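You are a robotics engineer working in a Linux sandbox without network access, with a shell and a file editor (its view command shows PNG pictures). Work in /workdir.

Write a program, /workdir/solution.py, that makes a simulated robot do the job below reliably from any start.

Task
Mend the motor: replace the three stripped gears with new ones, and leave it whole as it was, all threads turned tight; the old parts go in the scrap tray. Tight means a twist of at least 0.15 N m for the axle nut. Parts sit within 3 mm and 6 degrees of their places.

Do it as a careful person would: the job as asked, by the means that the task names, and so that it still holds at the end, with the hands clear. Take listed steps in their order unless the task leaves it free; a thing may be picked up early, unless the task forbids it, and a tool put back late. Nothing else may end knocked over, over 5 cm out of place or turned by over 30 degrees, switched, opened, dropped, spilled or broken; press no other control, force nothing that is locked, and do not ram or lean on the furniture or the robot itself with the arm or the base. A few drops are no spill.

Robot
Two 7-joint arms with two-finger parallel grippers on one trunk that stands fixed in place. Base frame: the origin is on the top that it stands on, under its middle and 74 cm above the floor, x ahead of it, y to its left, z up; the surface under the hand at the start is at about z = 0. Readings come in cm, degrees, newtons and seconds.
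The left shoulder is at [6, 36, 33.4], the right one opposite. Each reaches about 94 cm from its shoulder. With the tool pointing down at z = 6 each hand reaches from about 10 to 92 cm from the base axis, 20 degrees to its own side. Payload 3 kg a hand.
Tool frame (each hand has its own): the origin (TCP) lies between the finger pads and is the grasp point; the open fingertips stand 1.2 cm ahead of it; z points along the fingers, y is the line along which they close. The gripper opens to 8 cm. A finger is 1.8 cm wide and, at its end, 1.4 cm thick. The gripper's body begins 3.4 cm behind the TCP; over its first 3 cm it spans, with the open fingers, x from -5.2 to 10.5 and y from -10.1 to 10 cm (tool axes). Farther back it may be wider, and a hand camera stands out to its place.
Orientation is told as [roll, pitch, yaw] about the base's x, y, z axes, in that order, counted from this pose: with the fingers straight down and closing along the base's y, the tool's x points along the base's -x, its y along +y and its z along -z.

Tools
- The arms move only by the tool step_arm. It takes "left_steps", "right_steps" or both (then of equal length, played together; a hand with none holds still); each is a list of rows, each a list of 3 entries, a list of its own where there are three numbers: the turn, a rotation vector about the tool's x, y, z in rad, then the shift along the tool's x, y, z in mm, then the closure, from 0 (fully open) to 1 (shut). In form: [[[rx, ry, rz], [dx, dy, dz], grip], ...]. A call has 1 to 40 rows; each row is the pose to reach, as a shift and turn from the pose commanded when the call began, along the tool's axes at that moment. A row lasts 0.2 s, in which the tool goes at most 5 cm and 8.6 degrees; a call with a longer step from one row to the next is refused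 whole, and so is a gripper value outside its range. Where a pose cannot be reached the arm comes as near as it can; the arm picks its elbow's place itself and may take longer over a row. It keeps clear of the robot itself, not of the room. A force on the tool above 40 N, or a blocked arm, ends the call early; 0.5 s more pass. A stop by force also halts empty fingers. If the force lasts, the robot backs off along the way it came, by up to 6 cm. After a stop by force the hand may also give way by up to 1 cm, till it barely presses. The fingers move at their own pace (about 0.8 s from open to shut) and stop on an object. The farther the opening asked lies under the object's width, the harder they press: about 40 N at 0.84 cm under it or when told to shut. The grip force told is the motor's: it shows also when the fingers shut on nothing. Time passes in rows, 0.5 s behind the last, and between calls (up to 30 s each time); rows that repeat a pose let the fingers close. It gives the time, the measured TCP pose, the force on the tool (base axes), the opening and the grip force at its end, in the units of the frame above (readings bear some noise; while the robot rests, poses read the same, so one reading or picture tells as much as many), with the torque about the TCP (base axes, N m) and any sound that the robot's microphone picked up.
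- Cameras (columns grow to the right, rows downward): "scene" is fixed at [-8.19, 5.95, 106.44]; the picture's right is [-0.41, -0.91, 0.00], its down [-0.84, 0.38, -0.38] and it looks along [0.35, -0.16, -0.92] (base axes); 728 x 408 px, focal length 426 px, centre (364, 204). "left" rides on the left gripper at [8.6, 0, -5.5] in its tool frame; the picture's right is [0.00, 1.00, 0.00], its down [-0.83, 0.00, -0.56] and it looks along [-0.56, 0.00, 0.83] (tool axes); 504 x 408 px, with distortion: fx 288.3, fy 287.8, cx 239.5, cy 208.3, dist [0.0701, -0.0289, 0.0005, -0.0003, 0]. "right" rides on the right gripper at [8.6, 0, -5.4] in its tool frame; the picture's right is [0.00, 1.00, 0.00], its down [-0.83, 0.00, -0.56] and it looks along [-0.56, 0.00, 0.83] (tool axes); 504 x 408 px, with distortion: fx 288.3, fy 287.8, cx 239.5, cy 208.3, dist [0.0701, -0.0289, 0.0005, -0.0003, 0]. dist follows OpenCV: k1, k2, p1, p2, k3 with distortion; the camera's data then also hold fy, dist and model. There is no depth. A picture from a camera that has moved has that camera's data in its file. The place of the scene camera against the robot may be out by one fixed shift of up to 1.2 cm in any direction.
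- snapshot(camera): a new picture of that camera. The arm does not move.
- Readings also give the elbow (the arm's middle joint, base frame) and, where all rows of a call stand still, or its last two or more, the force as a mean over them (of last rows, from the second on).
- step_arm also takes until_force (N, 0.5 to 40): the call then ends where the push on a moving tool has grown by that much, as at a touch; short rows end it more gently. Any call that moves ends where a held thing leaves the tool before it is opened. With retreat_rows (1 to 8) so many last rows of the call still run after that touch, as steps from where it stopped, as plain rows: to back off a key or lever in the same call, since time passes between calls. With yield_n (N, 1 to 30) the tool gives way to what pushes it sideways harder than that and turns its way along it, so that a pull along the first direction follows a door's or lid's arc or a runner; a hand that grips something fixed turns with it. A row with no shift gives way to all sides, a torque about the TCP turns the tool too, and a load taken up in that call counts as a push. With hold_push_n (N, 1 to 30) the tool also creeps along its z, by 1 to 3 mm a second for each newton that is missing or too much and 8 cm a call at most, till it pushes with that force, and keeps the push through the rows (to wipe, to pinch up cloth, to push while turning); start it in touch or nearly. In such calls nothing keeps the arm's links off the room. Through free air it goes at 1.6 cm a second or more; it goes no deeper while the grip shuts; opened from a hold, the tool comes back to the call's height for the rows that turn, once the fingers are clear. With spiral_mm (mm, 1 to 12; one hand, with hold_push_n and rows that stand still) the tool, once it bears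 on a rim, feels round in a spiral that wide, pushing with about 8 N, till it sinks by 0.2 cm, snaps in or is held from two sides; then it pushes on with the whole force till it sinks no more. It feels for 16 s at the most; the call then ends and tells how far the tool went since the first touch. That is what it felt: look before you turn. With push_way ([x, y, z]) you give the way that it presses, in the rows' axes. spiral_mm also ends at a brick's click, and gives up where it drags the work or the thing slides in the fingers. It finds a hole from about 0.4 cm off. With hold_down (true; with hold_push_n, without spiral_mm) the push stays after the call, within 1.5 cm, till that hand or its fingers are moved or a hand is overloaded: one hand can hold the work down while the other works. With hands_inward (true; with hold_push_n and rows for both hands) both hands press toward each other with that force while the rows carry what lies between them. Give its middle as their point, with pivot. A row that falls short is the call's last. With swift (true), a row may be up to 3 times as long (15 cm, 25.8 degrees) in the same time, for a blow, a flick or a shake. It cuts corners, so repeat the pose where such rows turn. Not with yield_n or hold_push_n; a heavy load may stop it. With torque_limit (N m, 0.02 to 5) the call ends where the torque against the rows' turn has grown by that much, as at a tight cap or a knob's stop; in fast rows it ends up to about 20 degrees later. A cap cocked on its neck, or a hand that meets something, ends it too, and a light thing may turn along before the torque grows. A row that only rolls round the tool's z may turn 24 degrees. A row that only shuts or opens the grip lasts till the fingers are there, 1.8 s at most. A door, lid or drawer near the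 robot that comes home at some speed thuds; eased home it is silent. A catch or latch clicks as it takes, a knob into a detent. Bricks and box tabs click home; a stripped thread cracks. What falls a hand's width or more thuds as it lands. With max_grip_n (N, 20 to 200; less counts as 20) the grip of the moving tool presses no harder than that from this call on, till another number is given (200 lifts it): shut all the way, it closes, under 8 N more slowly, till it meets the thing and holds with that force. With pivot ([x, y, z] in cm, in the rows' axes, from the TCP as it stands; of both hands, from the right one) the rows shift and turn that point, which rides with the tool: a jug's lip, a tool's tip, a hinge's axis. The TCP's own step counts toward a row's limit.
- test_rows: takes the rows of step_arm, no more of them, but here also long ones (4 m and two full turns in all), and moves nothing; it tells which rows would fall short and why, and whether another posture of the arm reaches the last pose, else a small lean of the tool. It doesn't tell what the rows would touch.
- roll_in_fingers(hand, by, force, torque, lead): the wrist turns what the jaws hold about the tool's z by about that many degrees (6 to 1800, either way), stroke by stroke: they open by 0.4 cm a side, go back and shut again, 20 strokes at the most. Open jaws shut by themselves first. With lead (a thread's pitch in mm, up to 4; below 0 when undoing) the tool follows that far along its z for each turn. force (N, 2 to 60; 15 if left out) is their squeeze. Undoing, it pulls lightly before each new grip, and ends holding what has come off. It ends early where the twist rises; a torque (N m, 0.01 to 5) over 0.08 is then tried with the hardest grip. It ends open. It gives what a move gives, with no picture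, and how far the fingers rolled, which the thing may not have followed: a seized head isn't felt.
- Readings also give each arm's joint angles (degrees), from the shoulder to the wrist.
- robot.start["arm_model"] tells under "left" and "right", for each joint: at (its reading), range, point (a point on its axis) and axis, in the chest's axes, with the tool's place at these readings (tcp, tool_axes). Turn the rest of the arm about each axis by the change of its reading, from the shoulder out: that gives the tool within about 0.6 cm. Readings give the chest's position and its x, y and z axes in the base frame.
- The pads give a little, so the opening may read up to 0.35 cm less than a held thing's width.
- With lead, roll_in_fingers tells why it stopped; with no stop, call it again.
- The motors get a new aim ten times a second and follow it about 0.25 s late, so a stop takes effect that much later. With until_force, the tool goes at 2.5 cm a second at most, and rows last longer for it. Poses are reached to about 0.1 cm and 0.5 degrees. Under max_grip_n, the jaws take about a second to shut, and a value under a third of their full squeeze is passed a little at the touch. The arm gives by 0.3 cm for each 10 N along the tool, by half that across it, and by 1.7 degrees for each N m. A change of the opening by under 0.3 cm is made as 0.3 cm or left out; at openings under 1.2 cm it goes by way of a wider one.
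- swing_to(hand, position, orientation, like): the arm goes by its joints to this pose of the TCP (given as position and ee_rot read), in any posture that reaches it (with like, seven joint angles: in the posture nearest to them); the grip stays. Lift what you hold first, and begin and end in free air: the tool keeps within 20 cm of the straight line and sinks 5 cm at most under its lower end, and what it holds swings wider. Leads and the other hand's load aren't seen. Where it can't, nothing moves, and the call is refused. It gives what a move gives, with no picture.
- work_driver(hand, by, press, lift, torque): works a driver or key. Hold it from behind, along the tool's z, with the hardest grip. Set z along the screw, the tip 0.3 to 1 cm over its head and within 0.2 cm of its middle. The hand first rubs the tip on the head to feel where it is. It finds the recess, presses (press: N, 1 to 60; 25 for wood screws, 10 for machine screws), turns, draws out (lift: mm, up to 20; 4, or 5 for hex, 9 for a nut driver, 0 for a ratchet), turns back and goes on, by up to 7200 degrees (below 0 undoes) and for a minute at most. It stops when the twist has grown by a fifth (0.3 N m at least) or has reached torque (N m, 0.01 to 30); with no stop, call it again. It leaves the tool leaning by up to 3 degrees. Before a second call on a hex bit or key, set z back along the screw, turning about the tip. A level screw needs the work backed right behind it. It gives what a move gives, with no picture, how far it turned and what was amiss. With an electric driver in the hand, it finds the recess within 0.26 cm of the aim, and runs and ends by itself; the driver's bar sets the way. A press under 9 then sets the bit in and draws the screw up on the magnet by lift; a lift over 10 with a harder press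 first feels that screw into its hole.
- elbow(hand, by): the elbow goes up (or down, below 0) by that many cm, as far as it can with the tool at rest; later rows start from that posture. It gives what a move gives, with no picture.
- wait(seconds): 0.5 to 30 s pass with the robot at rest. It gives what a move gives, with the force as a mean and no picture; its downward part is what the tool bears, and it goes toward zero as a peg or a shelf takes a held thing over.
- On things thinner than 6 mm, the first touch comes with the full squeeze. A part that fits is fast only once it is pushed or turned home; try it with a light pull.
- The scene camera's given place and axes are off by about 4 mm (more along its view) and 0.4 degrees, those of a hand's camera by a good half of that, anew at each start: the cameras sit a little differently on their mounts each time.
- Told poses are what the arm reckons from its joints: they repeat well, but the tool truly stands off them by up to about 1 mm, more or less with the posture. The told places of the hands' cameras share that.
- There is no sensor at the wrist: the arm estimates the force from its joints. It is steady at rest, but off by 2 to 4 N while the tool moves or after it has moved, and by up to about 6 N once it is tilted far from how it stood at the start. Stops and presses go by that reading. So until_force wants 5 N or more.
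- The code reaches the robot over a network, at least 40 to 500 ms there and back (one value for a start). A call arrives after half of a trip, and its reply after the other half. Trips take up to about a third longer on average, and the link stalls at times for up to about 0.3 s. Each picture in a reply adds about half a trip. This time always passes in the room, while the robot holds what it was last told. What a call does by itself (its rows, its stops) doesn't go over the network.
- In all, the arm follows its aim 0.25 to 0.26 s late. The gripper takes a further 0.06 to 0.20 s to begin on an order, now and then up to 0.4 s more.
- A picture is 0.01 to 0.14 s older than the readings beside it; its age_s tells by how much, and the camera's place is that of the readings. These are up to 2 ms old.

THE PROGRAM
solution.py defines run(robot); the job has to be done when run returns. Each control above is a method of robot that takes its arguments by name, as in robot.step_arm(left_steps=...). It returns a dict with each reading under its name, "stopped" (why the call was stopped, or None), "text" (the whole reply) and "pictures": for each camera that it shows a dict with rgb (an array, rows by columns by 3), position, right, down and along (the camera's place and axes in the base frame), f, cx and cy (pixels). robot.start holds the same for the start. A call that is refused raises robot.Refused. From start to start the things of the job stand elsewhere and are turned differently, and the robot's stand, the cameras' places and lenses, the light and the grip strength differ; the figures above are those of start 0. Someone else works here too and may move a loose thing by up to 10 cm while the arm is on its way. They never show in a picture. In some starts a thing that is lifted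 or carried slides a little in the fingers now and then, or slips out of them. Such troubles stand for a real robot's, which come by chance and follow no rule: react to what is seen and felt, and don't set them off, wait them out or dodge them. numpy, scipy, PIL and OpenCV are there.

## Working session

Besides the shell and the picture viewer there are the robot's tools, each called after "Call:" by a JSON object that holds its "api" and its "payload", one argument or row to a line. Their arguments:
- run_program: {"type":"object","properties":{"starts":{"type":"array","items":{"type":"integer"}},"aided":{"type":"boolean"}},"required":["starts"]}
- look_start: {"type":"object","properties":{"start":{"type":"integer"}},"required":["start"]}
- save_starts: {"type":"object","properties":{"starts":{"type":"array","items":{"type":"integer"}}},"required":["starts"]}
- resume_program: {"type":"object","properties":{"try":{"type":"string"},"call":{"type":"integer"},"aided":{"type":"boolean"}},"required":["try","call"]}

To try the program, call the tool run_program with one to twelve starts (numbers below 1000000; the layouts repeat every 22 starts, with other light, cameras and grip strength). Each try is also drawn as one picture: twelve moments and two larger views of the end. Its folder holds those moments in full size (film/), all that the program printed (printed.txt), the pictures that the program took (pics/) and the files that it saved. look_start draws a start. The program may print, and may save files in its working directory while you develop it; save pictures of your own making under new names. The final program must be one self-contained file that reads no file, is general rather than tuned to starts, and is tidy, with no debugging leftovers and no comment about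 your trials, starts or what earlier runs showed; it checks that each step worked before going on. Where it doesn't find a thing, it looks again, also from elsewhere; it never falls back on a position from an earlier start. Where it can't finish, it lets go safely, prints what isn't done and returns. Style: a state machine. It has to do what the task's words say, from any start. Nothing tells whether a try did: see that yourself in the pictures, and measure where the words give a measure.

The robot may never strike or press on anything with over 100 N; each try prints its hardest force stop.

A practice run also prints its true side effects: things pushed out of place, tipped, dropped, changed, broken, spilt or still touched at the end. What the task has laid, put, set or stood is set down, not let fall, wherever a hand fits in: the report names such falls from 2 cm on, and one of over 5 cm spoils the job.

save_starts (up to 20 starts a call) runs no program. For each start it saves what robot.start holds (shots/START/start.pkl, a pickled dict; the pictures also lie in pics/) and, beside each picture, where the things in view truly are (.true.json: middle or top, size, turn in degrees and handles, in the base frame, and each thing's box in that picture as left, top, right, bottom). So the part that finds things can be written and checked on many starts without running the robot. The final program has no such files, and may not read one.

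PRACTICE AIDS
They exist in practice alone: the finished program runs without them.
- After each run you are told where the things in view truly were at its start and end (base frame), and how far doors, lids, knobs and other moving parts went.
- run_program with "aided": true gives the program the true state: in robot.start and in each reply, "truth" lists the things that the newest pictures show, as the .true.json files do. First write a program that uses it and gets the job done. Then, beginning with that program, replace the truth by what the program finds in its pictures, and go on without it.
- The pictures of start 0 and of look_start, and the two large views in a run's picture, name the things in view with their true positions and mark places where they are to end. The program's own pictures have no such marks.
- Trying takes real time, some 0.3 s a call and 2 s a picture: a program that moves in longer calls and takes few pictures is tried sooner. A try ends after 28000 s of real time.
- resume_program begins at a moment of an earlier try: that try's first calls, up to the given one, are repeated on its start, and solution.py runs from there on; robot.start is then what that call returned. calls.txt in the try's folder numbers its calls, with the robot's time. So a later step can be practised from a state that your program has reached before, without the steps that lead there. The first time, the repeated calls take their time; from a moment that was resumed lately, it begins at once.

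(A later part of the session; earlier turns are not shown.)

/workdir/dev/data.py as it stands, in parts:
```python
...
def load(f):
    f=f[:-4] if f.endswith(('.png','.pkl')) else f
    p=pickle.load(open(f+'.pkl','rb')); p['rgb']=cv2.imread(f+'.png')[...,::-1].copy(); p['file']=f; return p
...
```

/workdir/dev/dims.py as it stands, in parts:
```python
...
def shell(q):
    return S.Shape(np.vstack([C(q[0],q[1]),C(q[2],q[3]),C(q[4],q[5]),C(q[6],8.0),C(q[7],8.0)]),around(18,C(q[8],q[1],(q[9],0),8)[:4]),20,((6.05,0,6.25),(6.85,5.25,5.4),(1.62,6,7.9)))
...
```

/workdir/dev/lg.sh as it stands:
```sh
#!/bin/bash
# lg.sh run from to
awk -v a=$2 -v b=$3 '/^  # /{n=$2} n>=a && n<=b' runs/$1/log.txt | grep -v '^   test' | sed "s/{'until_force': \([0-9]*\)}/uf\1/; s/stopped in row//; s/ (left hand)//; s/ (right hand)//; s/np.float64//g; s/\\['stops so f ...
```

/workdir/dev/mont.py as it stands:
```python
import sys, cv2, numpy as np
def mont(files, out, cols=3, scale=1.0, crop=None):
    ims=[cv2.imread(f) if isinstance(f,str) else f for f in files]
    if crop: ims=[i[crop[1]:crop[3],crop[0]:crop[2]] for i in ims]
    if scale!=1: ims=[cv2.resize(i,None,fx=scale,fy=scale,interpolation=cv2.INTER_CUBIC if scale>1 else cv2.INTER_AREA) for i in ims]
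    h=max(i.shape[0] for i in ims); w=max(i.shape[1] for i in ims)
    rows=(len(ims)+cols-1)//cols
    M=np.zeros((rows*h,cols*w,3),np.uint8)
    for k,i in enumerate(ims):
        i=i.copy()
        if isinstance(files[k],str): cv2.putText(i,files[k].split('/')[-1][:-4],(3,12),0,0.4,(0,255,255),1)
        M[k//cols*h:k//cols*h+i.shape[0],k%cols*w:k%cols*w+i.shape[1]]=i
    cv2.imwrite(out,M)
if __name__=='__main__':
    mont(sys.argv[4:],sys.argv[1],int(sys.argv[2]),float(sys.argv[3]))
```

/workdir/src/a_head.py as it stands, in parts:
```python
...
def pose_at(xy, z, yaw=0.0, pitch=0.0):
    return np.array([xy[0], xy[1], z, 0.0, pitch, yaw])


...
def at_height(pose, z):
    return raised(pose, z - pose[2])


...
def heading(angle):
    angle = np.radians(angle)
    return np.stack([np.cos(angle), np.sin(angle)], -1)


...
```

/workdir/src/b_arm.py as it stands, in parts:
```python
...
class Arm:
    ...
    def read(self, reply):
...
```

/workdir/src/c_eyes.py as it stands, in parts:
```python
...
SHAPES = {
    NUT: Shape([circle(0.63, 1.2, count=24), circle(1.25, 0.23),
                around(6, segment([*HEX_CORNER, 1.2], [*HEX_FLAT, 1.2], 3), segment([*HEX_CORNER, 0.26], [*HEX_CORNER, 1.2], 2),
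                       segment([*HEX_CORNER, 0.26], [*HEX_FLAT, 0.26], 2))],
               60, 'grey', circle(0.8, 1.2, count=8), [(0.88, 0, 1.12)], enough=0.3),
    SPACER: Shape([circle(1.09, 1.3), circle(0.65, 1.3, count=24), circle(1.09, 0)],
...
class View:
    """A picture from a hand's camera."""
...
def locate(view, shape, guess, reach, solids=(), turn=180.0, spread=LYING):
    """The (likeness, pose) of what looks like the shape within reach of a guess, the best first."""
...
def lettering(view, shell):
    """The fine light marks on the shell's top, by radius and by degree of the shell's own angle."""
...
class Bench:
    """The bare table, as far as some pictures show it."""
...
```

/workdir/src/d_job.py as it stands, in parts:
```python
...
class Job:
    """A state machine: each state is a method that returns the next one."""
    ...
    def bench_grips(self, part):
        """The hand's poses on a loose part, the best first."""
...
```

```bash
cd /workdir && dev/lg.sh 027_start157 214 345 190 | grep -v '^STATE' | sed 's/ r[0-9]* / /' | awk 'NR<14 || /FOUND|EXAM|set_aside|HELD|pic/ || ($2>=298 && $2<=340)' | cut -c1-175
```

```text
  # 214 581.9  uf7 [20.76,-30.3,3.66] [0.1,-0.3,-135.2] [-0.3,0.4,2.1] 5.71 [50.0,52.9,31.6,93.0,-36.2,44.5,-37.3]  
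  # 215 583.9   [20.76,-30.3,3.65] [0.1,-0.3,-134.7] [0.0,0.4,2.0] 4.2 [50.1,52.8,31.5,93.0,-36.1,44.4,-36.9]  
  # 216 585.8   [20.78,-30.33,6.14] [0.1,-0.3,-134.7] [1.3,-1.0,0.1] 4.2 [49.1,50.2,32.8,94.0,-34.9,46.2,-37.5]  
  # 217 587.0   [20.79,-30.31,8.63] [0.1,-0.3,-134.7] [0.0,0.8,1.4] 4.2 [48.1,47.6,34.2,94.8,-33.6,48.0,-38.2]  
   pic s038_carry_new (call 218)
  . HELD [  0.02  -0.02  -1.35   0.29  -0.12 131.34] [  0.13  -0.04  -1.35   0.29  -0.12 130.19]
  # 220 591.4   [20.02,-23.29,19.09] [0.3,-0.4,-97.6] [0.3,-0.9,1.0] 0.93 [42.6,24.3,36.2,113.3,-19.3,47.9,-8.1] STOP  11: the held thing left the tool 
fit: the part has left the fingers
   pic s039_recover_new (call 221)
  # 222 593.5   [20.02,-23.28,19.09] [0.3,-0.4,-97.6] [0.7,-1.2,0.4] 5.4 [42.6,24.4,36.2,113.2,-19.3,47.9,-8.1]  
  # 224 595.6   [19.95,-22.98,22.01] [0.0,-0.3,-89.9] [1.0,0.3,2.0] 8.0 [42.3,20.8,36.6,113.0,-15.8,50.9,-2.7]  
   pic s040_search_new (call 225)
  # 227 600.6   [20.98,-25.96,7.2] [-0.2,0.4,-120.1] [0.7,0.2,2.0] 8.0 [47.3,42.2,31.0,105.0,-31.5,41.9,-24.1]  
   pic s041_search_new (call 228)
   pic s042_search_new (call 231)
  . EXAMINE [ 20.77 -26.48   0.6 ] 0.22249279516199122 [ 19.89 -26.17   1.49  16.18  -2.18  95.82]
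   pic s043_search_new (call 234)
   pic s044_search_new (call 237)
   pic s045_search_new (call 240)
  . EXAMINE [ 20.03 -25.79   0.6 ] 0.2639874655277303 [ 20.2  -25.84   1.48  12.58   1.95 121.5 ]
   pic s046_search_new (call 243)
   pic s047_search_new (call 246)
  . EXAMINE [ 18.41 -17.25   2.1 ] 0.03734629853766394 [  18.64  -16.93    2.77   63.82   -2.25 -100.82]
   pic s048_search_new (call 249)
   pic s049_search_new (call 252)
   pic s050_search_new (call 255)
   pic s051_search_new (call 259)
   pic s052_search_new (call 262)
   pic s053_search_new (call 265)
   pic s054_search_new (call 268)
  . EXAMINE [ 23.84 -12.9    2.1 ] 0.035379602939166976 [  22.71  -14.7     0.26   64.61   -5.12 -150.48]
   pic s055_search_new (call 273)
   pic s056_search_new (call 276)
   pic s057_search_new (call 279)
  . EXAMINE [ 26.56 -12.9    2.1 ] 0.1469037086612654 [ 25.46 -13.21   1.35  62.33  -5.22  90.73]
   pic s058_search_new (call 282)
   pic s059_search_new (call 285)
   pic s060_search_new (call 288)
   pic s061_search_new (call 291)
  . EXAMINE [ 23.84 -16.16   2.1 ] 0.06344483798360093 [ 25.76 -17.65   1.56  85.17 -10.33 -97.57]
   pic s062_search_new (call 294)
   pic s063_search_new (call 297)
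  # 299 748.2   [22.65,-25.22,11.01] [-0.1,25.0,30.0] [-0.7,-0.2,3.5] 8.0 [52.1,33.3,20.0,111.1,24.3,35.7,79.0]  
   pic s064_search_new (call 300)
  . EXAMINE [ 19.49 -27.04   2.1 ] 0.819603793745564 [ 20.72 -25.52   2.06  -4.96  -3.2  127.86]
FOUND [ 20.72 -25.52   2.06  -4.96  -3.2  127.86]
  # 302 755.1   [20.63,-25.69,9.54] [0.1,30.0,45.5] [1.0,0.6,0.9] 6.0 [50.9,34.2,24.4,116.0,36.4,23.0,82.8]  
  # 303 756.5   [20.72,-25.64,5.76] [0.1,30.0,45.5] [0.8,-0.6,1.6] 6.0 [50.7,39.5,24.8,114.4,36.9,19.8,80.2]  
  # 304 758.9  uf7 [20.64,-25.65,3.59] [-0.4,30.0,45.7] [0.4,0.3,2.7] 6.0 [50.7,42.6,25.2,113.5,37.5,17.1,78.7]  
  # 305 761.0   [20.65,-25.65,3.58] [-0.4,30.0,45.7] [0.4,0.2,2.9] 4.24 [50.7,42.6,25.2,113.5,37.5,17.1,78.6]  
  # 306 762.8   [20.62,-25.63,6.07] [-0.4,30.0,45.7] [-0.3,-0.1,0.9] 4.24 [50.8,38.9,25.0,114.9,37.4,19.1,80.2]  
  # 307 764.0   [20.69,-25.67,8.64] [-0.4,29.9,45.7] [0.9,0.4,0.7] 4.24 [50.9,35.4,24.6,115.9,37.0,21.3,82.0]  
   pic s065_carry_new (call 308)
  . HELD [  0.89   0.05  -1.24 -34.84  -7.08  84.79] [  0.94   0.03  -1.19 -37.13  -8.69  85.9 ]
  # 310 771.0   [37.47,-3.69,34.48] [-2.0,33.1,28.3] [0.6,-0.3,1.3] 4.24 [31.8,-2.1,8.8,120.6,33.0,75.4,56.9]  
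  # 311 774.7   [56.72,22.0,34.67] [-5.0,36.1,7.3] [0.9,1.1,2.1] 4.24 [14.4,17.0,-6.0,92.6,16.1,104.0,16.2] STOP  15: the arm was blocked (hand on something outside) ['the lef
set_aside:  15: the arm was blocked (hand on something outside); the commanded pose is now the measured one
   pic s066_recover_new (call 312)
  # 313 776.2 elbow {'by': 15} [56.67,21.93,34.69] [-5.0,36.1,7.3] [1.0,1.0,2.2] 4.24 [14.4,17.0,-6.0,92.6,16.2,104.0,16.3]  ['left hand out of reach, approached as far as the
   pic s067_carry_new (call 314)
  . HELD [  0.94   0.03  -1.19 -37.13  -8.69  85.9 ] [  0.95   0.04  -1.18 -37.15  -8.63  86.  ]
  # 316 779.9   [56.71,22.07,34.7] [-5.1,36.1,6.6] [0.4,0.9,2.8] 4.24 [14.4,17.1,-6.0,92.5,15.9,104.2,15.7] STOP  3: the arm was blocked (hand on something outside) ['the left
set_aside:  3: the arm was blocked (hand on something outside); the commanded pose is now the measured one
   pic s068_recover_new (call 317)
  # 318 781.4 elbow {'by': 15} [56.7,22.07,34.7] [-5.1,36.1,6.7] [0.4,0.9,2.7] 4.24 [14.4,17.1,-6.0,92.5,15.9,104.2,15.7]  ['left hand out of reach, approached as far as the a
   pic s069_carry_new (call 319)
  . HELD [  0.95   0.04  -1.18 -37.15  -8.63  86.  ] [  0.95   0.04  -1.18 -37.14  -8.66  85.95]
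  # 321 784.7   [56.59,22.13,34.75] [-5.2,36.2,6.2] [1.0,1.1,2.4] 4.24 [14.3,17.1,-5.9,92.4,15.8,104.5,15.4] STOP  3: the arm was blocked (hand on something outside) ['the lef
set_aside:  3: the arm was blocked (hand on something outside); the commanded pose is now the measured one
   pic s070_recover_new (call 322)
  # 323 786.3 elbow {'by': 15} [56.59,22.13,34.75] [-5.2,36.2,6.2] [0.9,1.1,2.3] 4.24 [14.3,17.1,-5.9,92.4,15.8,104.5,15.4]  ['left hand out of reach, approached as far as the
   pic s071_carry_new (call 324)
  . HELD [  0.95   0.04  -1.18 -37.14  -8.66  85.95] [  0.94   0.04  -1.19 -37.15  -8.62  86.02]
  # 326 789.4   [56.52,22.24,34.8] [-5.2,36.4,5.7] [2.0,1.0,1.9] 4.24 [14.3,17.1,-5.9,92.4,15.5,104.8,14.9] STOP  3: the arm was blocked (hand on something outside) ['the left
set_aside:  3: the arm was blocked (hand on something outside); the commanded pose is now the measured one
   pic s072_recover_new (call 327)
  # 328 791.0 elbow {'by': 15} [56.52,22.23,34.8] [-5.2,36.4,5.7] [1.9,1.0,1.8] 4.24 [14.3,17.1,-5.9,92.3,15.5,104.8,14.9]  ['left hand out of reach, approached as far as the 
   pic s073_carry_new (call 329)
  . HELD [  0.94   0.04  -1.19 -37.15  -8.62  86.02] [  0.96   0.04  -1.18 -37.16  -8.6   86.04]
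  # 331 794.2   [56.33,22.89,34.88] [-5.6,36.5,2.7] [-0.3,1.6,2.0] 4.24 [14.0,17.0,-5.7,92.2,14.1,105.6,12.1] STOP  3: the arm was blocked (hand on something outside) ['the le
set_aside:  3: the arm was blocked (hand on something outside); the commanded pose is now the measured one
   pic s074_recover_new (call 332)
  # 333 796.0 elbow {'by': 15} [56.33,22.92,34.87] [-5.6,36.5,2.7] [-0.2,1.9,2.0] 4.24 [14.0,17.0,-5.8,92.2,14.1,105.6,12.1]  ['left hand out of reach, approached as far as th
   pic s075_carry_new (call 334)
  . HELD [  0.96   0.04  -1.18 -37.16  -8.6   86.04] [  0.95   0.04  -1.18 -37.15  -8.66  85.98]
  # 336 803.2   [50.13,52.08,12.66] [-5.3,37.8,-70.1] [0.0,0.3,4.0] 4.24 [2.3,15.7,-11.9,133.3,-41.9,53.6,-45.7]  ['hardest press of base, trunk or arm so far: 42 N', 'stops s
  # 337 804.5   [50.07,52.1,7.78] [-5.8,37.6,-70.0] [1.6,1.7,1.8] 4.24 [1.8,22.8,-12.0,131.8,-42.7,49.0,-42.6]  ['hardest press of base, trunk or arm so far: 42 N', 'stops so 
   pic s076_set_aside_new (call 338)
  . HELD [  0.95   0.04  -1.18 -37.15  -8.66  85.98] [  0.95   0.03  -1.18 -37.17  -8.56  86.11]
  # 339 806.4   [50.04,52.05,5.13] [-5.5,37.8,-70.2] [-0.7,1.9,0.4] 4.24 [1.9,26.7,-12.3,131.0,-44.3,46.2,-40.2]  ['hardest press of base, trunk or arm so far: 42 N', 'stops s
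  # 340 808.8  uf7 [50.03,52.11,2.76] [-5.6,37.8,-69.7] [0.4,0.8,2.4] 4.24 [1.8,30.5,-12.3,129.5,-44.5,44.4,-38.5]  ['hardest press of base, trunk or arm so far: 42 N', 'stops
   pic s077_set_aside_new (call 344)
```

```bash
cd /workdir && grep -m1 "# 311 " runs/027_start157/log.txt | cut -c150-700; python dev/mont.py /tmp/m.png 2 1.0 runs/027_start157/s066*.png runs/027_start157/s002*.png runs/027_start157/s003*.png runs/027_start157/s041*.png; ls runs/027_start157/film | head -20
```

```text
 the arm was blocked (hand on something outside) ['the left wrist leant on something, up to 89 N', 'stops so far: 2, the hardest at 40 N']
00_0s.png
01_23s.png
02_49s.png
03_203s.png
04_275s.png
05_348s.png
06_434s.png
07_540s.png
08_669s.png
09_825s.png
10_1015s.png
11_1266s.png
```

View /tmp/m.png

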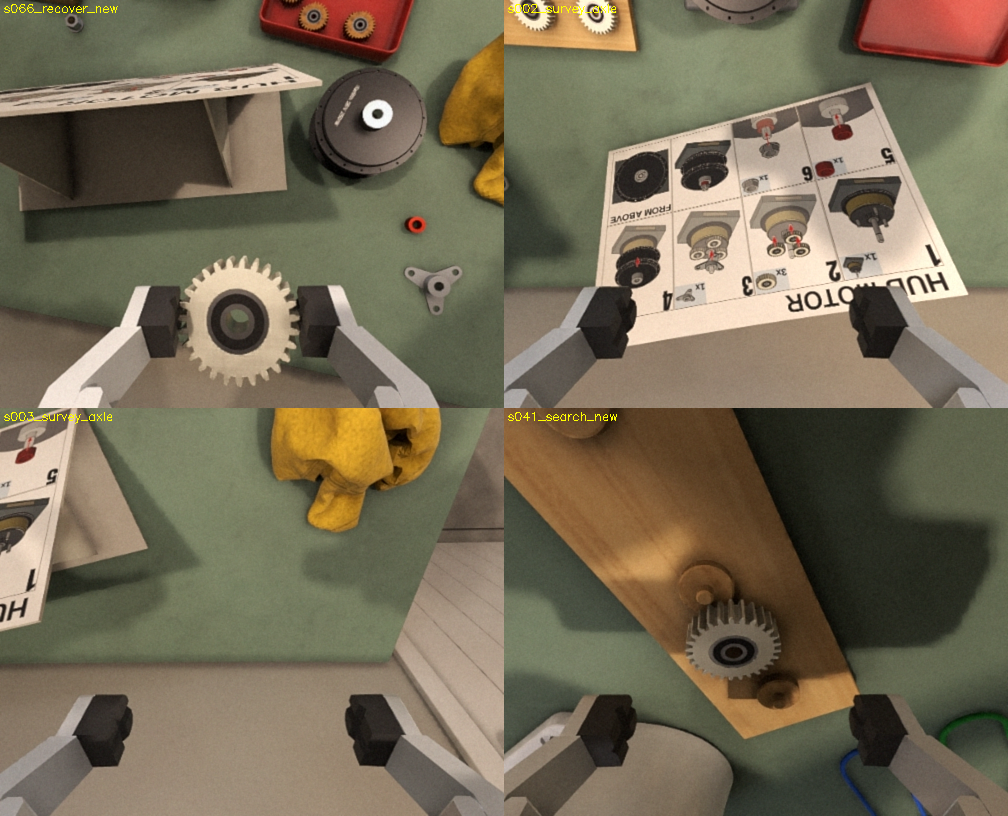

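View /workdir/runs/027_start157/film.png

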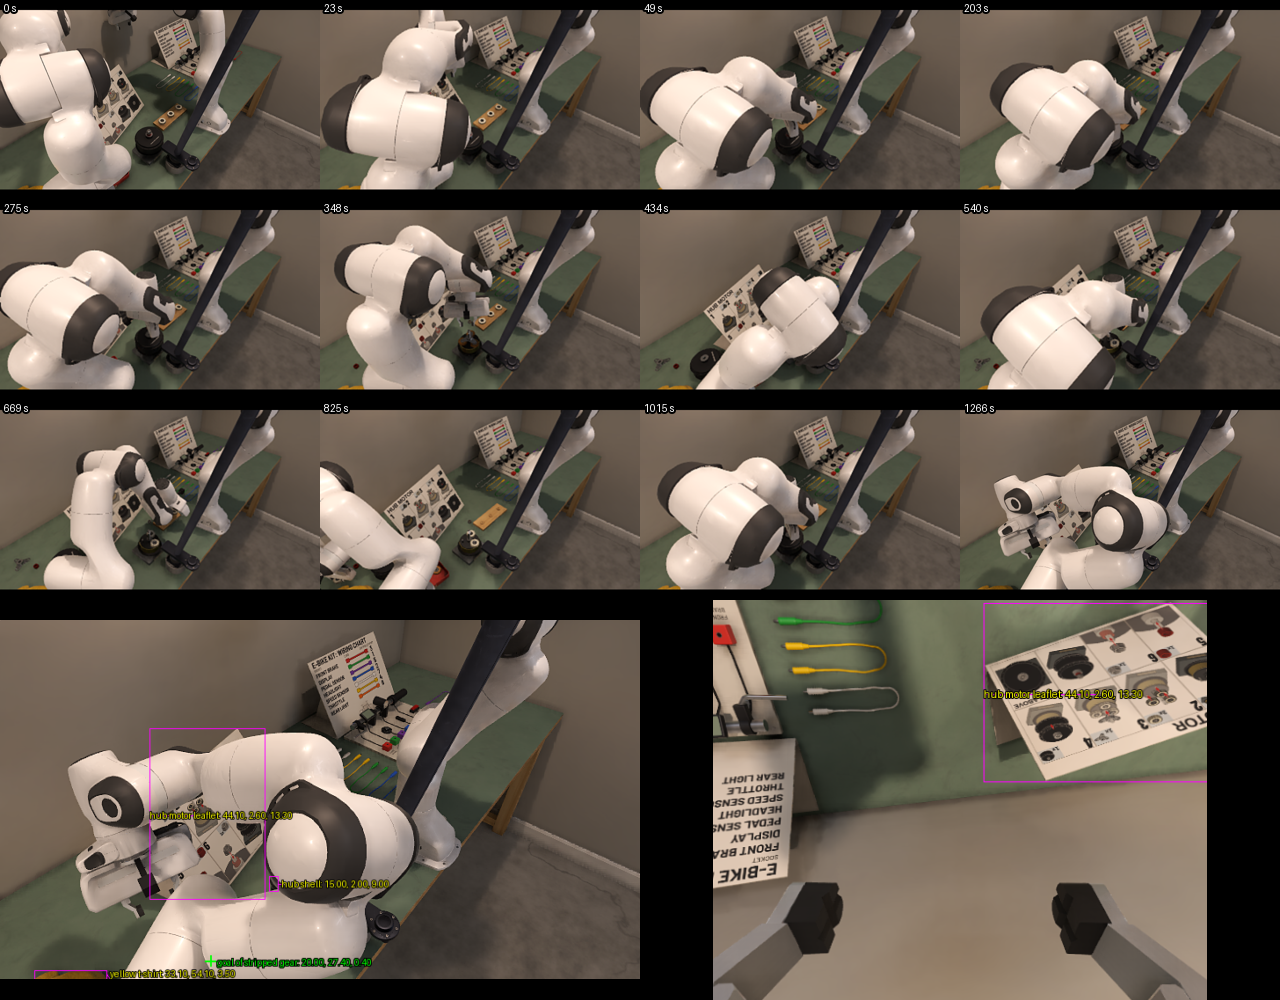

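```bash
cd /workdir && ls shots | wc -l && ls shots | head -30 | tr '\n' ' '; python - <<'EOF'
import json,glob,os
for s in sorted(os.listdir('shots'),key=int):
    T={}
    for f in glob.glob(f'shots/{s}/**/*.true.json',recursive=True):
        d=json.load(open(f)); d=d if isinstance(d,list) else d.get('things',d)
        for t in d: T[t['name']]=t
    g=lambda n:(([round(x,1) for x in T[n].get('centre',T[n].get('top'))[:2]],round(T[n].get('yaw',0))) if n in T else None)
    print(s,int(s)%22,g('hub shell'),g('mot scrap'),g('hub motor leaflet'),g('gear board'))
EOF
grep -h SURVEY runs/02[3-6]*/log.txt | cut -c50-200 | awk '{print}' | head -0; for d in runs/02[3-6]*; do echo $d $(grep -h -m1 SURVEY $d/log.txt | sed 's/\[[^]]*\] \[[^]]*\] //' | cut -c10-120); done
```

```text
40
0 1 10 11 12 13 14 15 16 17 18 19 2 20 21 22 23 24 25 26 27 28 29 3 30 31 32 33 34 35 0 0 ([15.0, -8.0], -90) ([23.6, 16.8], -75) ([44.0, -8.0], -90) None
1 1 ([15.0, -8.0], -90) ([21.4, 12.5], -94) ([44.4, -8.1], -88) ([25.2, -30.1], -106)
2 2 ([15.0, -8.0], -90) ([22.0, 15.1], -82) ([44.2, -6.6], -94) None
3 3 ([15.0, 2.0], -90) None ([44.1, 2.6], -75) None
4 4 ([15.0, 2.0], -90) ([24.6, 22.5], -101) ([44.0, 2.0], -90) None
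5 5 ([15.0, -8.0], -90) ([23.1, 17.3], -88) ([45.1, -6.3], -85) ([25.7, -31.8], -103)
6 6 ([15.0, -8.0], -90) None ([44.4, -8.2], -90) ([26.0, -33.6], -82)
7 7 ([15.0, -8.0], -90) ([18.2, 17.6], -115) ([43.8, -6.0], -91) None
8 8 ([15.0, 2.0], -90) ([24.4, 27.1], -101) ([45.4, 4.9], -91) None
9 9 ([15.0, -8.0], -90) None ([43.0, -7.0], -88) ([22.5, -28.2], -93)
10 10 ([15.0, 12.0], -90) ([25.0, 32.9], -92) ([43.3, 12.2], -90) None
11 11 ([15.0, 2.0], -90) ([25.9, 27.8], -91) ([45.6, 1.9], -85) None
12 12 ([15.0, 2.0], -90) ([22.1, 25.6], -116) ([45.1, 2.6], -93) None
13 13 ([15.0, -8.0], -90) None ([44.7, -7.0], -86) ([24.7, -32.5], -108)
14 14 ([15.0, -8.0], -90) ([22.8, 16.9], -92) ([43.8, -4.6], -89) None
15 15 ([15.0, 2.0], -90) ([23.5, 27.6], -98) ([44.0, 3.9], -87) None
16 16 ([15.0, -8.0], -90) ([21.7, 16.3], -70) ([45.3, -7.8], -86) None
17 17 ([15.0, -8.0], -90) ([18.6, 15.3], -96) ([45.2, -6.9], -87) None
18 18 ([15.0, -8.0], -90) ([24.2, 14.8], -80) ([44.5, -5.8], -87) None
19 19 ([15.0, -8.0], -90) ([19.4, 16.0], -109) ([45.3, -7.0], -96) None
20 20 ([15.0, 2.0], -90) ([24.0, 25.9], -94) None None
21 21 ([15.0, -8.0], -90) ([24.0, 13.7], -80) ([43.9, -4.6], -89) ([25.6, -28.9], -76)
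22 0 ([15.0, -8.0], -90) ([23.6, 16.8], -75) ([44.0, -8.0], -90) ([24.8, -28.2], -96)
23 1 ([15.0, -8.0], -90) ([21.4, 12.5], -94) ([44.4, -8.1], -88) ([25.2, -30.1], -106)
24 2 ([15.0, -8.0], -90) None ([44.2, -6.6], -94) ([23.2, -28.0], -95)
25 3 ([15.0, 2.0], -90) None ([44.1, 2.6], -75) None
26 4 ([15.0, 2.0], -90) ([24.6, 22.5], -101) ([44.0, 2.0], -90) None
27 5 ([15.0, -8.0], -90) ([23.1, 17.3], -88) ([45.1, -6.3], -85) None
28 6 ([15.0, -8.0], -90) ([20.5, 17.9], -106) ([44.4, -8.2], -90) ([26.0, -33.6], -82)
29 7 ([15.0, -8.0], -90) ([18.2, 17.6], -115) ([43.8, -6.0], -91) None
30 8 ([15.0, 2.0], -90) ([24.4, 27.1], -101) ([45.4, 4.9], -91) ([22.7, -22.2], -88)
31 9 ([15.0, -8.0], -90) None ([43.0, -7.0], -88) None
32 10 ([15.0, 12.0], -90) None ([43.3, 12.2], -90) None
33 11 ([15.0, 2.0], -90) ([25.9, 27.8], -91) None None
34 12 ([15.0, 2.0], -90) ([22.1, 25.6], -116) ([45.1, 2.6], -93) None
35 13 ([15.0, -8.0], -90) None ([44.7, -7.0], -86) None
36 14 ([15.0, -8.0], -90) ([22.8, 16.9], -92) ([43.8, -4.6], -89) None
37 15 ([15.0, 2.0], -90) ([23.4, 27.6], -97) ([44.0, 3.9], -87) None
38 16 ([15.0, -8.0], -90) ([21.7, 16.3], -70) ([45.3, -7.8], -86) None
39 17 ([15.0, -8.0], -90) ([18.6, 15.3], -96) ([45.2, -6.9], -87) None
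runs/023_start100
runs/023_start101
runs/023_start107
runs/023_start120
runs/024_start130
runs/024_start131 Y [ 23.88 13.64 -0. 0.01 0.01 -79.86] [34.45 -4.51 0. 0.01 -0.06 0.54] [48. 32.]
runs/024_start132 Y [ 23.55 16.72 -0. 0. 0. -74.76] [34.05 -7.72 0. -0.01 -0.08 -0.95] [48. 30.]
runs/024_start142 Y [ 25.05 33.02 -0. 0.01 -0.02 -92.36] [33.88 12.44 0. -0. -0.08 -0.51] [ 40. -20.]
runs/025_start143 Y [26.14 27.79 -0. -0.01 0. 88.79] [36.38 1.95 0. -0. -0.03 4.65] [44. 38.]
runs/025_start144 Y [21.93 25.47 -0. -0.02 0.01 63.93] [35.63 2.63 0. 0.01 -0.05 -3.27] [48. 40.]
runs/025_start145 Y [19.96 13.9 -0. -0.01 0.01 76.2 ] [34.75 -7.89 0. -0.01 -0.06 3.87] [42. 26.]
runs/025_start146 Y [22.9 16.3 0. 0. -0.01 86.64] [34.34 -4.72 -0. 0.01 -0.02 0.43] [48. 32.]
runs/026_start147 Y [23.57 27.77 -0. -0.01 0.01 81.08] [34.46 3.76 0. 0.01 -0.05 3.34] [42. 36.]
runs/026_start148 Y [ 21.77 16.35 -0. 0.01 -0.02 -70.25] [35.68 -8.32 -0. -0. -0.02 2.87] [38. 24.]
runs/026_start149 Y [18.5 14.86 -0. -0.01 -0.01 83.45] [35.32 -6.92 0. -0.01 -0.06 2.39] [46. 30.]
runs/026_start150 Y [ 24.54 14.69 -0. 0.01 -0.01 -80.21] [35.17 -5.58 0. -0.01 -0.06 2.66] [48. 30.]
```

```bash
cd /workdir && cat > dev/jb.py <<'EOF'
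"""offline Job with the scene of a run"""
import sys, types, pickle, glob, re, time, numpy as np, cv2
sys.path.insert(0,'/workdir/dev')
from data import *; from mont import mont
S=types.ModuleType('S'); sys.modules['S']=S
exec(compile('\n\n'.join(open('/workdir/src/'+f).read() for f in ('a_head.py','b_arm.py','c_eyes.py','d_job.py')),'S','exec'),S.__dict__)
np.set_printoptions(precision=2,suppress=True,linewidth=200)
class R:
    start=pickle.load(open('/workdir/shots/0/start.pkl','rb')); Refused=KeyError
    def snapshot(s,camera): return {'pictures':{camera:s.p}}
def view(job,p):
    job.robot.p=p; a=job.arm; a.pose=np.r_[p['tcp'],p['ee']]; a.width=p['width']; v=S.View(a); v.p=p; return v
def job(run):
    j=S.Job(R()); line=[l for l in open(f'/workdir/runs/{run}/log.txt') if 'SURVEY' in l][-1]
    home,mount,tray,leaf,spot=[np.array(x.split(),float) for x in re.findall(r'\[([^]]*)\]',line)]
    fs=sorted(glob.glob(f'/workdir/runs/{run}/s*_survey_*.pkl'))[-6:]; ps=[load(f) for f in fs]
    j.arm=j.arms[ps[0]['cam']]; j.arm.mount=mount; j.axle=home[:2]; j.tray=tray; j.leaflet=leaf; j.shell_spot=spot
    vs=[view(j,p) for p in ps]; j.bench=S.Bench(vs[:3]); j.lettering=sum(S.lettering(v,home) for v in vs[3:])
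    for part in (j.nut,j.spacer,j.shell): part.home=part.pose=S.at_height(home,part.kind.seat)
    g=[pose for _,pose in S.locate(vs[0],S.SHAPES[S.NEW_GEAR],S.pose_at(j.axle+[8,0],S.PEG_SEAT),40)][:3]
    j.board=np.mean(g,0)[:2]
    return j
def opened(j):
    for part in (j.nut,j.spacer,j.shell,j.plate): part.in_motor=False; part.pose=None
    j.shell.pose=S.pose_at(j.shell_spot,0)
    for k in range(3):
        out=180+120*k; j.old[k].home=j.new[k].home=S.pose_at(j.axle+S.PIN_CIRCLE*S.heading(out),8.3,out)
EOF
cat > /tmp/t.py <<'EOF'
import sys; sys.path.insert(0,'/workdir/dev')
from jb import *
import os
for run in sorted(os.listdir('/workdir/runs')):
    if run[:3] in('025','026','027') or run=='024_start142':
        j=job(run); m=j.bench.maps[0]>0
        far=[np.nonzero(col)[0].max()-10 for col in m.T if col.any()]
        print(run,np.percentile(far,[50,75,90,100]))
j=job('027_start157'); opened(j); j.moves=[(j.new[2],j.fit)]; p=j.new[2]; p.pose=np.array([20.72,-25.52,2.06,-4.96,-3.2,127.86])
print(np.array(j.bench_grips(p)))
EOF
python /tmp/t.py; awk '/^  # /{n=$2} n>=299 && n<=302' runs/027_start157/log.txt | grep test | cut -c1-200
```

```text
024_start142 [74. 74. 74. 74.]
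025_start143 [73. 73. 73. 74.]
025_start144 [74. 74. 74. 74.]
025_start145 [73. 73. 73. 73.]
025_start146 [73. 73. 73. 73.]
026_start147 [74. 74. 74. 74.]
026_start148 [73. 73. 73. 74.]
026_start149 [73. 73. 73. 73.]
026_start150 [73. 73. 74. 74.]
027_start155 [73. 74. 74. 74.]
027_start156 [73. 74. 74. 74.]
027_start157 [73. 73. 73. 74.]
027_start158 [74. 74. 74. 75.]
027_start159 [73. 74. 74. 74.]
027_start160 [73. 73. 74. 74.]
027_start161 [73. 73. 74. 74.]
027_start162 [73. 73. 74. 74.]
027_start163 [74. 74. 74. 74.]
[[  20.67  -25.66    3.45    0.      0.   -109.39]
 [  20.67  -25.66    3.45    0.      0.   -134.39]
 [  20.67  -25.66    3.45    0.      0.   -159.39]
 [  20.67  -25.66    3.57    0.     30.     45.61]
 [  20.67  -25.66    3.57    0.     30.     20.61]
 [  20.67  -25.66    3.57    0.     30.   -264.39]
 [  20.67  -25.66    3.45    0.      0.   -109.39]
 [  20.67  -25.66    3.45    0.      0.   -134.39]
 [  20.67  -25.66    3.45    0.      0.   -159.39]
 [  20.67  -25.66    3.53    0.    -19.   -109.39]
 [  20.67  -25.66    3.53    0.    -19.   -134.39]
 [  20.67  -25.66    3.53    0.    -19.   -159.39]
 [  20.67  -25.66    3.45    0.      0.   -109.39]
 [  20.67  -25.66    3.45    0.      0.   -134.39]
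 [  20.67  -25.66    3.45    0.      0.   -159.39]
 [  20.67  -25.66    3.53    0.    -19.   -109.39]
 [  20.67  -25.66    3.53    0.    -19.   -134.39]
 [  20.67  -25.66    3.53    0.    -19.   -159.39]]
```

```bash
cd /workdir && grep "TWIST" runs/02[3-7]*/log.txt | grep -v start159 | cut -c6-120; grep -h -A1 "SPIRAL" runs/02[5-7]*/log.txt | grep -v '^--' | sed 's/\[[-0-9.]*,[-0-9.]*,[-0-9.]*,[-0-9.]*,[-0-9.]*,[-0-9.]*,[-0-9.]*\]//; s/{.*}//' | cut -c1-190 | head -40; for r in 158 160; do grep "HELD\|SEAT hub" runs/027_start$r/log.txt | grep -B3 -m2 "SEAT hub"; done
```

```text
025_start146/log.txt:TWIST new gear 2.5 [ 0.05  0.06  0.3   0.11  0.39 -0.04]
025_start146/log.txt:TWIST new gear -2.5 [ 0.01  0.06  0.33  0.11 -0.31  2.16]
025_start146/log.txt:TWIST new gear 5 [ 0.05  0.    0.48  0.01 -0.01 -1.74]
025_start146/log.txt:TWIST new gear -5 [-0.09  0.01  0.56  0.01  0.09  4.36]
025_start146/log.txt:TWIST new gear 6.7 [-0.07 -0.1   0.63  0.01  0.29 -3.94]
027_start157/log.txt:TWIST hub shell 1 [-0.01  0.    0.49 -0.12  0.2  -0.14]
SPIRAL axle nut [ 0.   -0.02 -0.06 -0.    0.21  0.3 ]
  # 299 698.1 r1327   [15.0,1.96,16.87] [0.1,0.1,-120.2] [-2.2,0.1,1.6] 1.86  STOP stopped in row 3 (left hand): it sank and bears again, or is held from two sides ['the left tool went since
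SPIRAL new gear [-0.07 -0.09 -0.12 -0.02 -0.11 -0.31]
  # 174 570.8 r1067   [11.52,-7.94,9.65] [0.5,0.4,-178.8] [-3.0,-1.5,-1.1] 4.22  STOP stopped in row 3 (left hand): it sank and bears again, or is held from two sides ['the left tool went si
SPIRAL new gear [ 0.01 -0.   -0.06 -0.09 -0.1  -0.01]
  # 194 613.2 r1137   [16.7,-10.95,9.63] [0.0,0.4,-64.6] [2.0,-3.0,-0.3] 4.22  STOP stopped in row 3 (left hand): it sank and bears again, or is held from two sides ['the left tool went sinc
SPIRAL new gear [-0.02  0.03 -0.06 -0.   -0.01 -0.22]
  # 258 721.6 r1329   [16.68,-5.02,9.67] [0.0,0.5,54.8] [1.2,0.0,0.3] 4.22  STOP stopped in row 3 (left hand): it sank and bears again, or is held from two sides ['the left tool went since t
SPIRAL new gear [ 0.04  0.03 -0.11  0.13 -0.19 -0.  ]
  # 242 657.6 r1268   [16.87,-4.83,9.85] [-0.3,2.2,48.2] [0.0,0.2,3.3] 4.21  STOP stopped in row 3 (left hand): it sank and bears again, or is held from two sides ['the left tool went since 
SPIRAL spacer [-0.04 -0.06 -0.12 -0.1   0.29  0.  ]
  # 296 679.8 r1083   [15.01,-7.98,14.35] [0.1,0.5,-179.9] [-2.0,1.9,2.3] 2.05  STOP stopped in row 3 (left hand): it sank and bears again, or is held from two sides ['the left tool went sin
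SPIRAL new gear [-0.03  0.02 -0.09  0.1  -0.11 -0.18]
  # 186 533.7 r858   [11.61,2.05,9.55] [-1.2,1.0,179.1] [-0.2,0.3,1.1] 4.21  STOP stopped in row 3 (left hand): the force on the tool passed its limit at 40 N (the readings are from after th
SPIRAL new gear [ 0.03  0.03 -0.15 -0.2  -0.41  0.15]
  # 361 850.6 r1271   [16.67,4.98,9.69] [-0.2,-0.7,53.3] [1.3,0.9,2.4] 4.21  STOP stopped in row 3 (left hand): it sank and bears again, or is held from two sides ['the left tool went since 
SPIRAL new gear [-0.06 -0.03 -0.03 -0.31  0.19  0.03]
  # 210 578.8 r890   [11.49,2.0,9.66] [-0.3,0.3,-177.0] [1.7,1.7,0.1] 4.19  STOP stopped in row 3 (left hand): it sank and bears again, or is held from two sides ['the left tool went since t
SPIRAL new gear [-0.03 -0.05 -0.11  0.1  -0.21  0.  ]
  # 230 613.9 r932   [16.63,-1.0,9.66] [0.1,0.3,-62.9] [-0.2,0.3,1.4] 4.19  STOP stopped in row 3 (left hand): it sank and bears again, or is held from two sides ['the left tool went since t
SPIRAL new gear [-0.01  0.05 -0.23 -0.2  -0.01  0.18]
  # 251 655.3 r994   [16.7,5.04,9.63] [-0.7,-0.1,53.5] [1.6,0.3,0.7] 4.19  STOP stopped in row 3 (left hand): it sank and bears again, or is held from two sides ['the left tool went since th
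SPIRAL hub shell [-0.02 -0.01 -0.24  0.33  0.01 -0.34]
  # 295 747.7 r1126   [14.93,2.06,12.88] [0.2,0.0,-130.1] [1.6,-0.4,-6.7] 3.38  STOP stopped in row 3 (left hand): it sank and bears again, or is held from two sides ['the left tool went sin
SPIRAL spacer [ 0.03 -0.05  0.01 -0.1  -0.01 -0.2 ]
  # 357 862.4 r1308   [14.92,1.99,14.38] [-0.1,0.0,179.9] [-1.1,1.7,4.9] 2.1  STOP stopped in row 3 (left hand): it sank and bears again, or is held from two sides ['the left tool went since
SPIRAL axle nut [-0.01 -0.04 -0.1  -0.   -0.3   0.2 ]
  # 379 906.1 r1384   [14.97,2.03,16.87] [0.0,0.3,-120.2] [2.0,0.8,0.8] 1.82  STOP stopped in row 3 (left hand): it sank and bears again, or is held from two sides ['the left tool went since
SPIRAL new gear [ 0.04 -0.01 -0.12  0.19 -0.21 -0.1 ]
  # 216 558.2 r938   [16.68,-5.1,9.65] [0.4,0.2,43.6] [-0.2,1.1,0.7] 4.2  STOP stopped in row 3 (left hand): it sank and bears again, or is held from two sides ['the left tool went since the
SPIRAL new gear [-0.04 -0.03 -0.07 -0.29 -0.31 -0.24]
  # 215 560.0 r922   [16.63,-5.04,9.6] [-0.4,0.2,51.0] [0.3,-1.1,-1.0] 4.22  STOP stopped in row 3 (left hand): it sank and bears again, or is held from two sides ['the left tool went since 
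SPIRAL new gear [-0.08  0.   -0.18 -0.08  0.09  0.38]
  # 178 521.0 r841   [11.67,-8.04,9.64] [-0.9,0.2,179.9] [6.1,8.7,5.6] 4.21   ['the left tool went since the first touch: [-0.02, -0.02, -0.03]']
SPIRAL new gear [ 0.04 -0.   -0.14 -0.1  -0.   -0.09]
  # 218 590.8 r940   [16.73,-5.01,9.6] [-0.5,0.5,47.0] [0.7,1.3,-0.2] 4.21  STOP stopped in row 3 (left hand): it sank and bears again, or is held from two sides ['the left tool went since t
  . HELD [  1.16   0.02  -1.59 -35.79 -18.7   65.91] [  1.19   0.02  -1.56 -35.8  -18.69  65.92]
  . HELD [  0.03  -0.01  -7.9   -0.04  -0.03 160.29] [  0.    -0.    -7.9   -0.03  -0.03 140.21]
  . HELD [  0.    -0.    -7.9   -0.03  -0.03 140.21] [  0.01   0.02  -7.89  -0.01  -0.02 140.16]
  . SEAT hub shell [-0.03  0.02  0.07  0.01  0.03 19.92]
  . SEAT hub shell [-0.04 -0.01  0.05 -0.08  0.02 20.31]
  . HELD [  1.15  -0.02  -1.53  35.95 -18.62 -66.37] [  1.15  -0.01  -1.53  35.94 -18.64 -66.32]
  . HELD [  0.06   0.05  -7.88  -0.17  -0.1  159.86] [  0.04   0.03  -7.87  -0.19  -0.1  159.78]
  . HELD [  0.04   0.03  -7.87  -0.19  -0.1  159.78] [  0.04   0.01  -7.87  -0.21  -0.13 139.92]
  . SEAT hub shell [ 0.   -0.    0.    0.   -0.01 20.11]
  . SEAT hub shell [-0.02 -0.    0.05 -0.02 -0.01 20.06]
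```

```bash
cd /workdir && python dev/mont.py /tmp/m.png 3 0.8 runs/027_start1{57,58,59,60,61,63}/s*_finish_*.png; dev/lg.sh 027_start158 8 24 200 | sed 's/ r[0-9]* / /'; awk '/^  # /{n=$2} n>=14 && n<=24' runs/027_start158/log.txt | grep test | cut -c1-220 | head -4
```

```text
  # 8 16.4   [27.65,1.74,40.0] [0.1,0.2,-179.8] [1.0,0.7,-0.2] 8.0 [47.8,-28.0,8.5,136.4,4.1,71.2,-125.7]  
   pic s001_survey_axle (call 9)
  # 11 23.7   [28.54,1.71,39.99] [-0.2,0.0,-34.5] [1.9,-0.8,0.5] 8.0 [19.2,-31.8,31.4,135.0,16.9,73.6,7.3]  
  # 12 25.7   [28.73,1.71,40.03] [0.2,0.1,-0.4] [0.6,0.7,-1.2] 8.0 [12.2,-33.8,36.8,134.3,20.1,75.1,38.2]  
   pic s002_survey_axle (call 13)
  # 15 30.4   [38.69,39.76,39.98] [0.0,0.0,0.1] [0.0,0.9,0.1] 8.0 [-2.7,-42.3,-3.0,146.8,-2.1,75.5,-4.3]  
   pic s003_survey_axle (call 16)
  # 18 36.1   [14.63,1.71,22.99] [0.1,0.2,-30.2] [0.5,0.9,-0.1] 8.0 [24.4,-40.3,54.8,158.5,40.1,55.3,15.7]  
   pic s004_survey_axle (call 19)
survey: no way leads there
STATE recover axle nut
   pic s005_recover_axle (call 20)
STATE next_move axle nut
STATE survey axle nut
  # 22 42.7   [24.77,1.81,40.04] [0.2,0.0,-145.9] [-0.1,0.6,-0.4] 8.0 [45.1,-31.5,13.7,138.5,7.4,72.2,-91.4]  
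  # 23 44.6   [27.73,1.69,40.01] [0.1,-0.1,-180.0] [1.7,1.9,-1.0] 8.0 [50.3,-27.6,6.2,136.1,3.2,71.3,-125.1]  
   pic s006_survey_axle (call 24)
```

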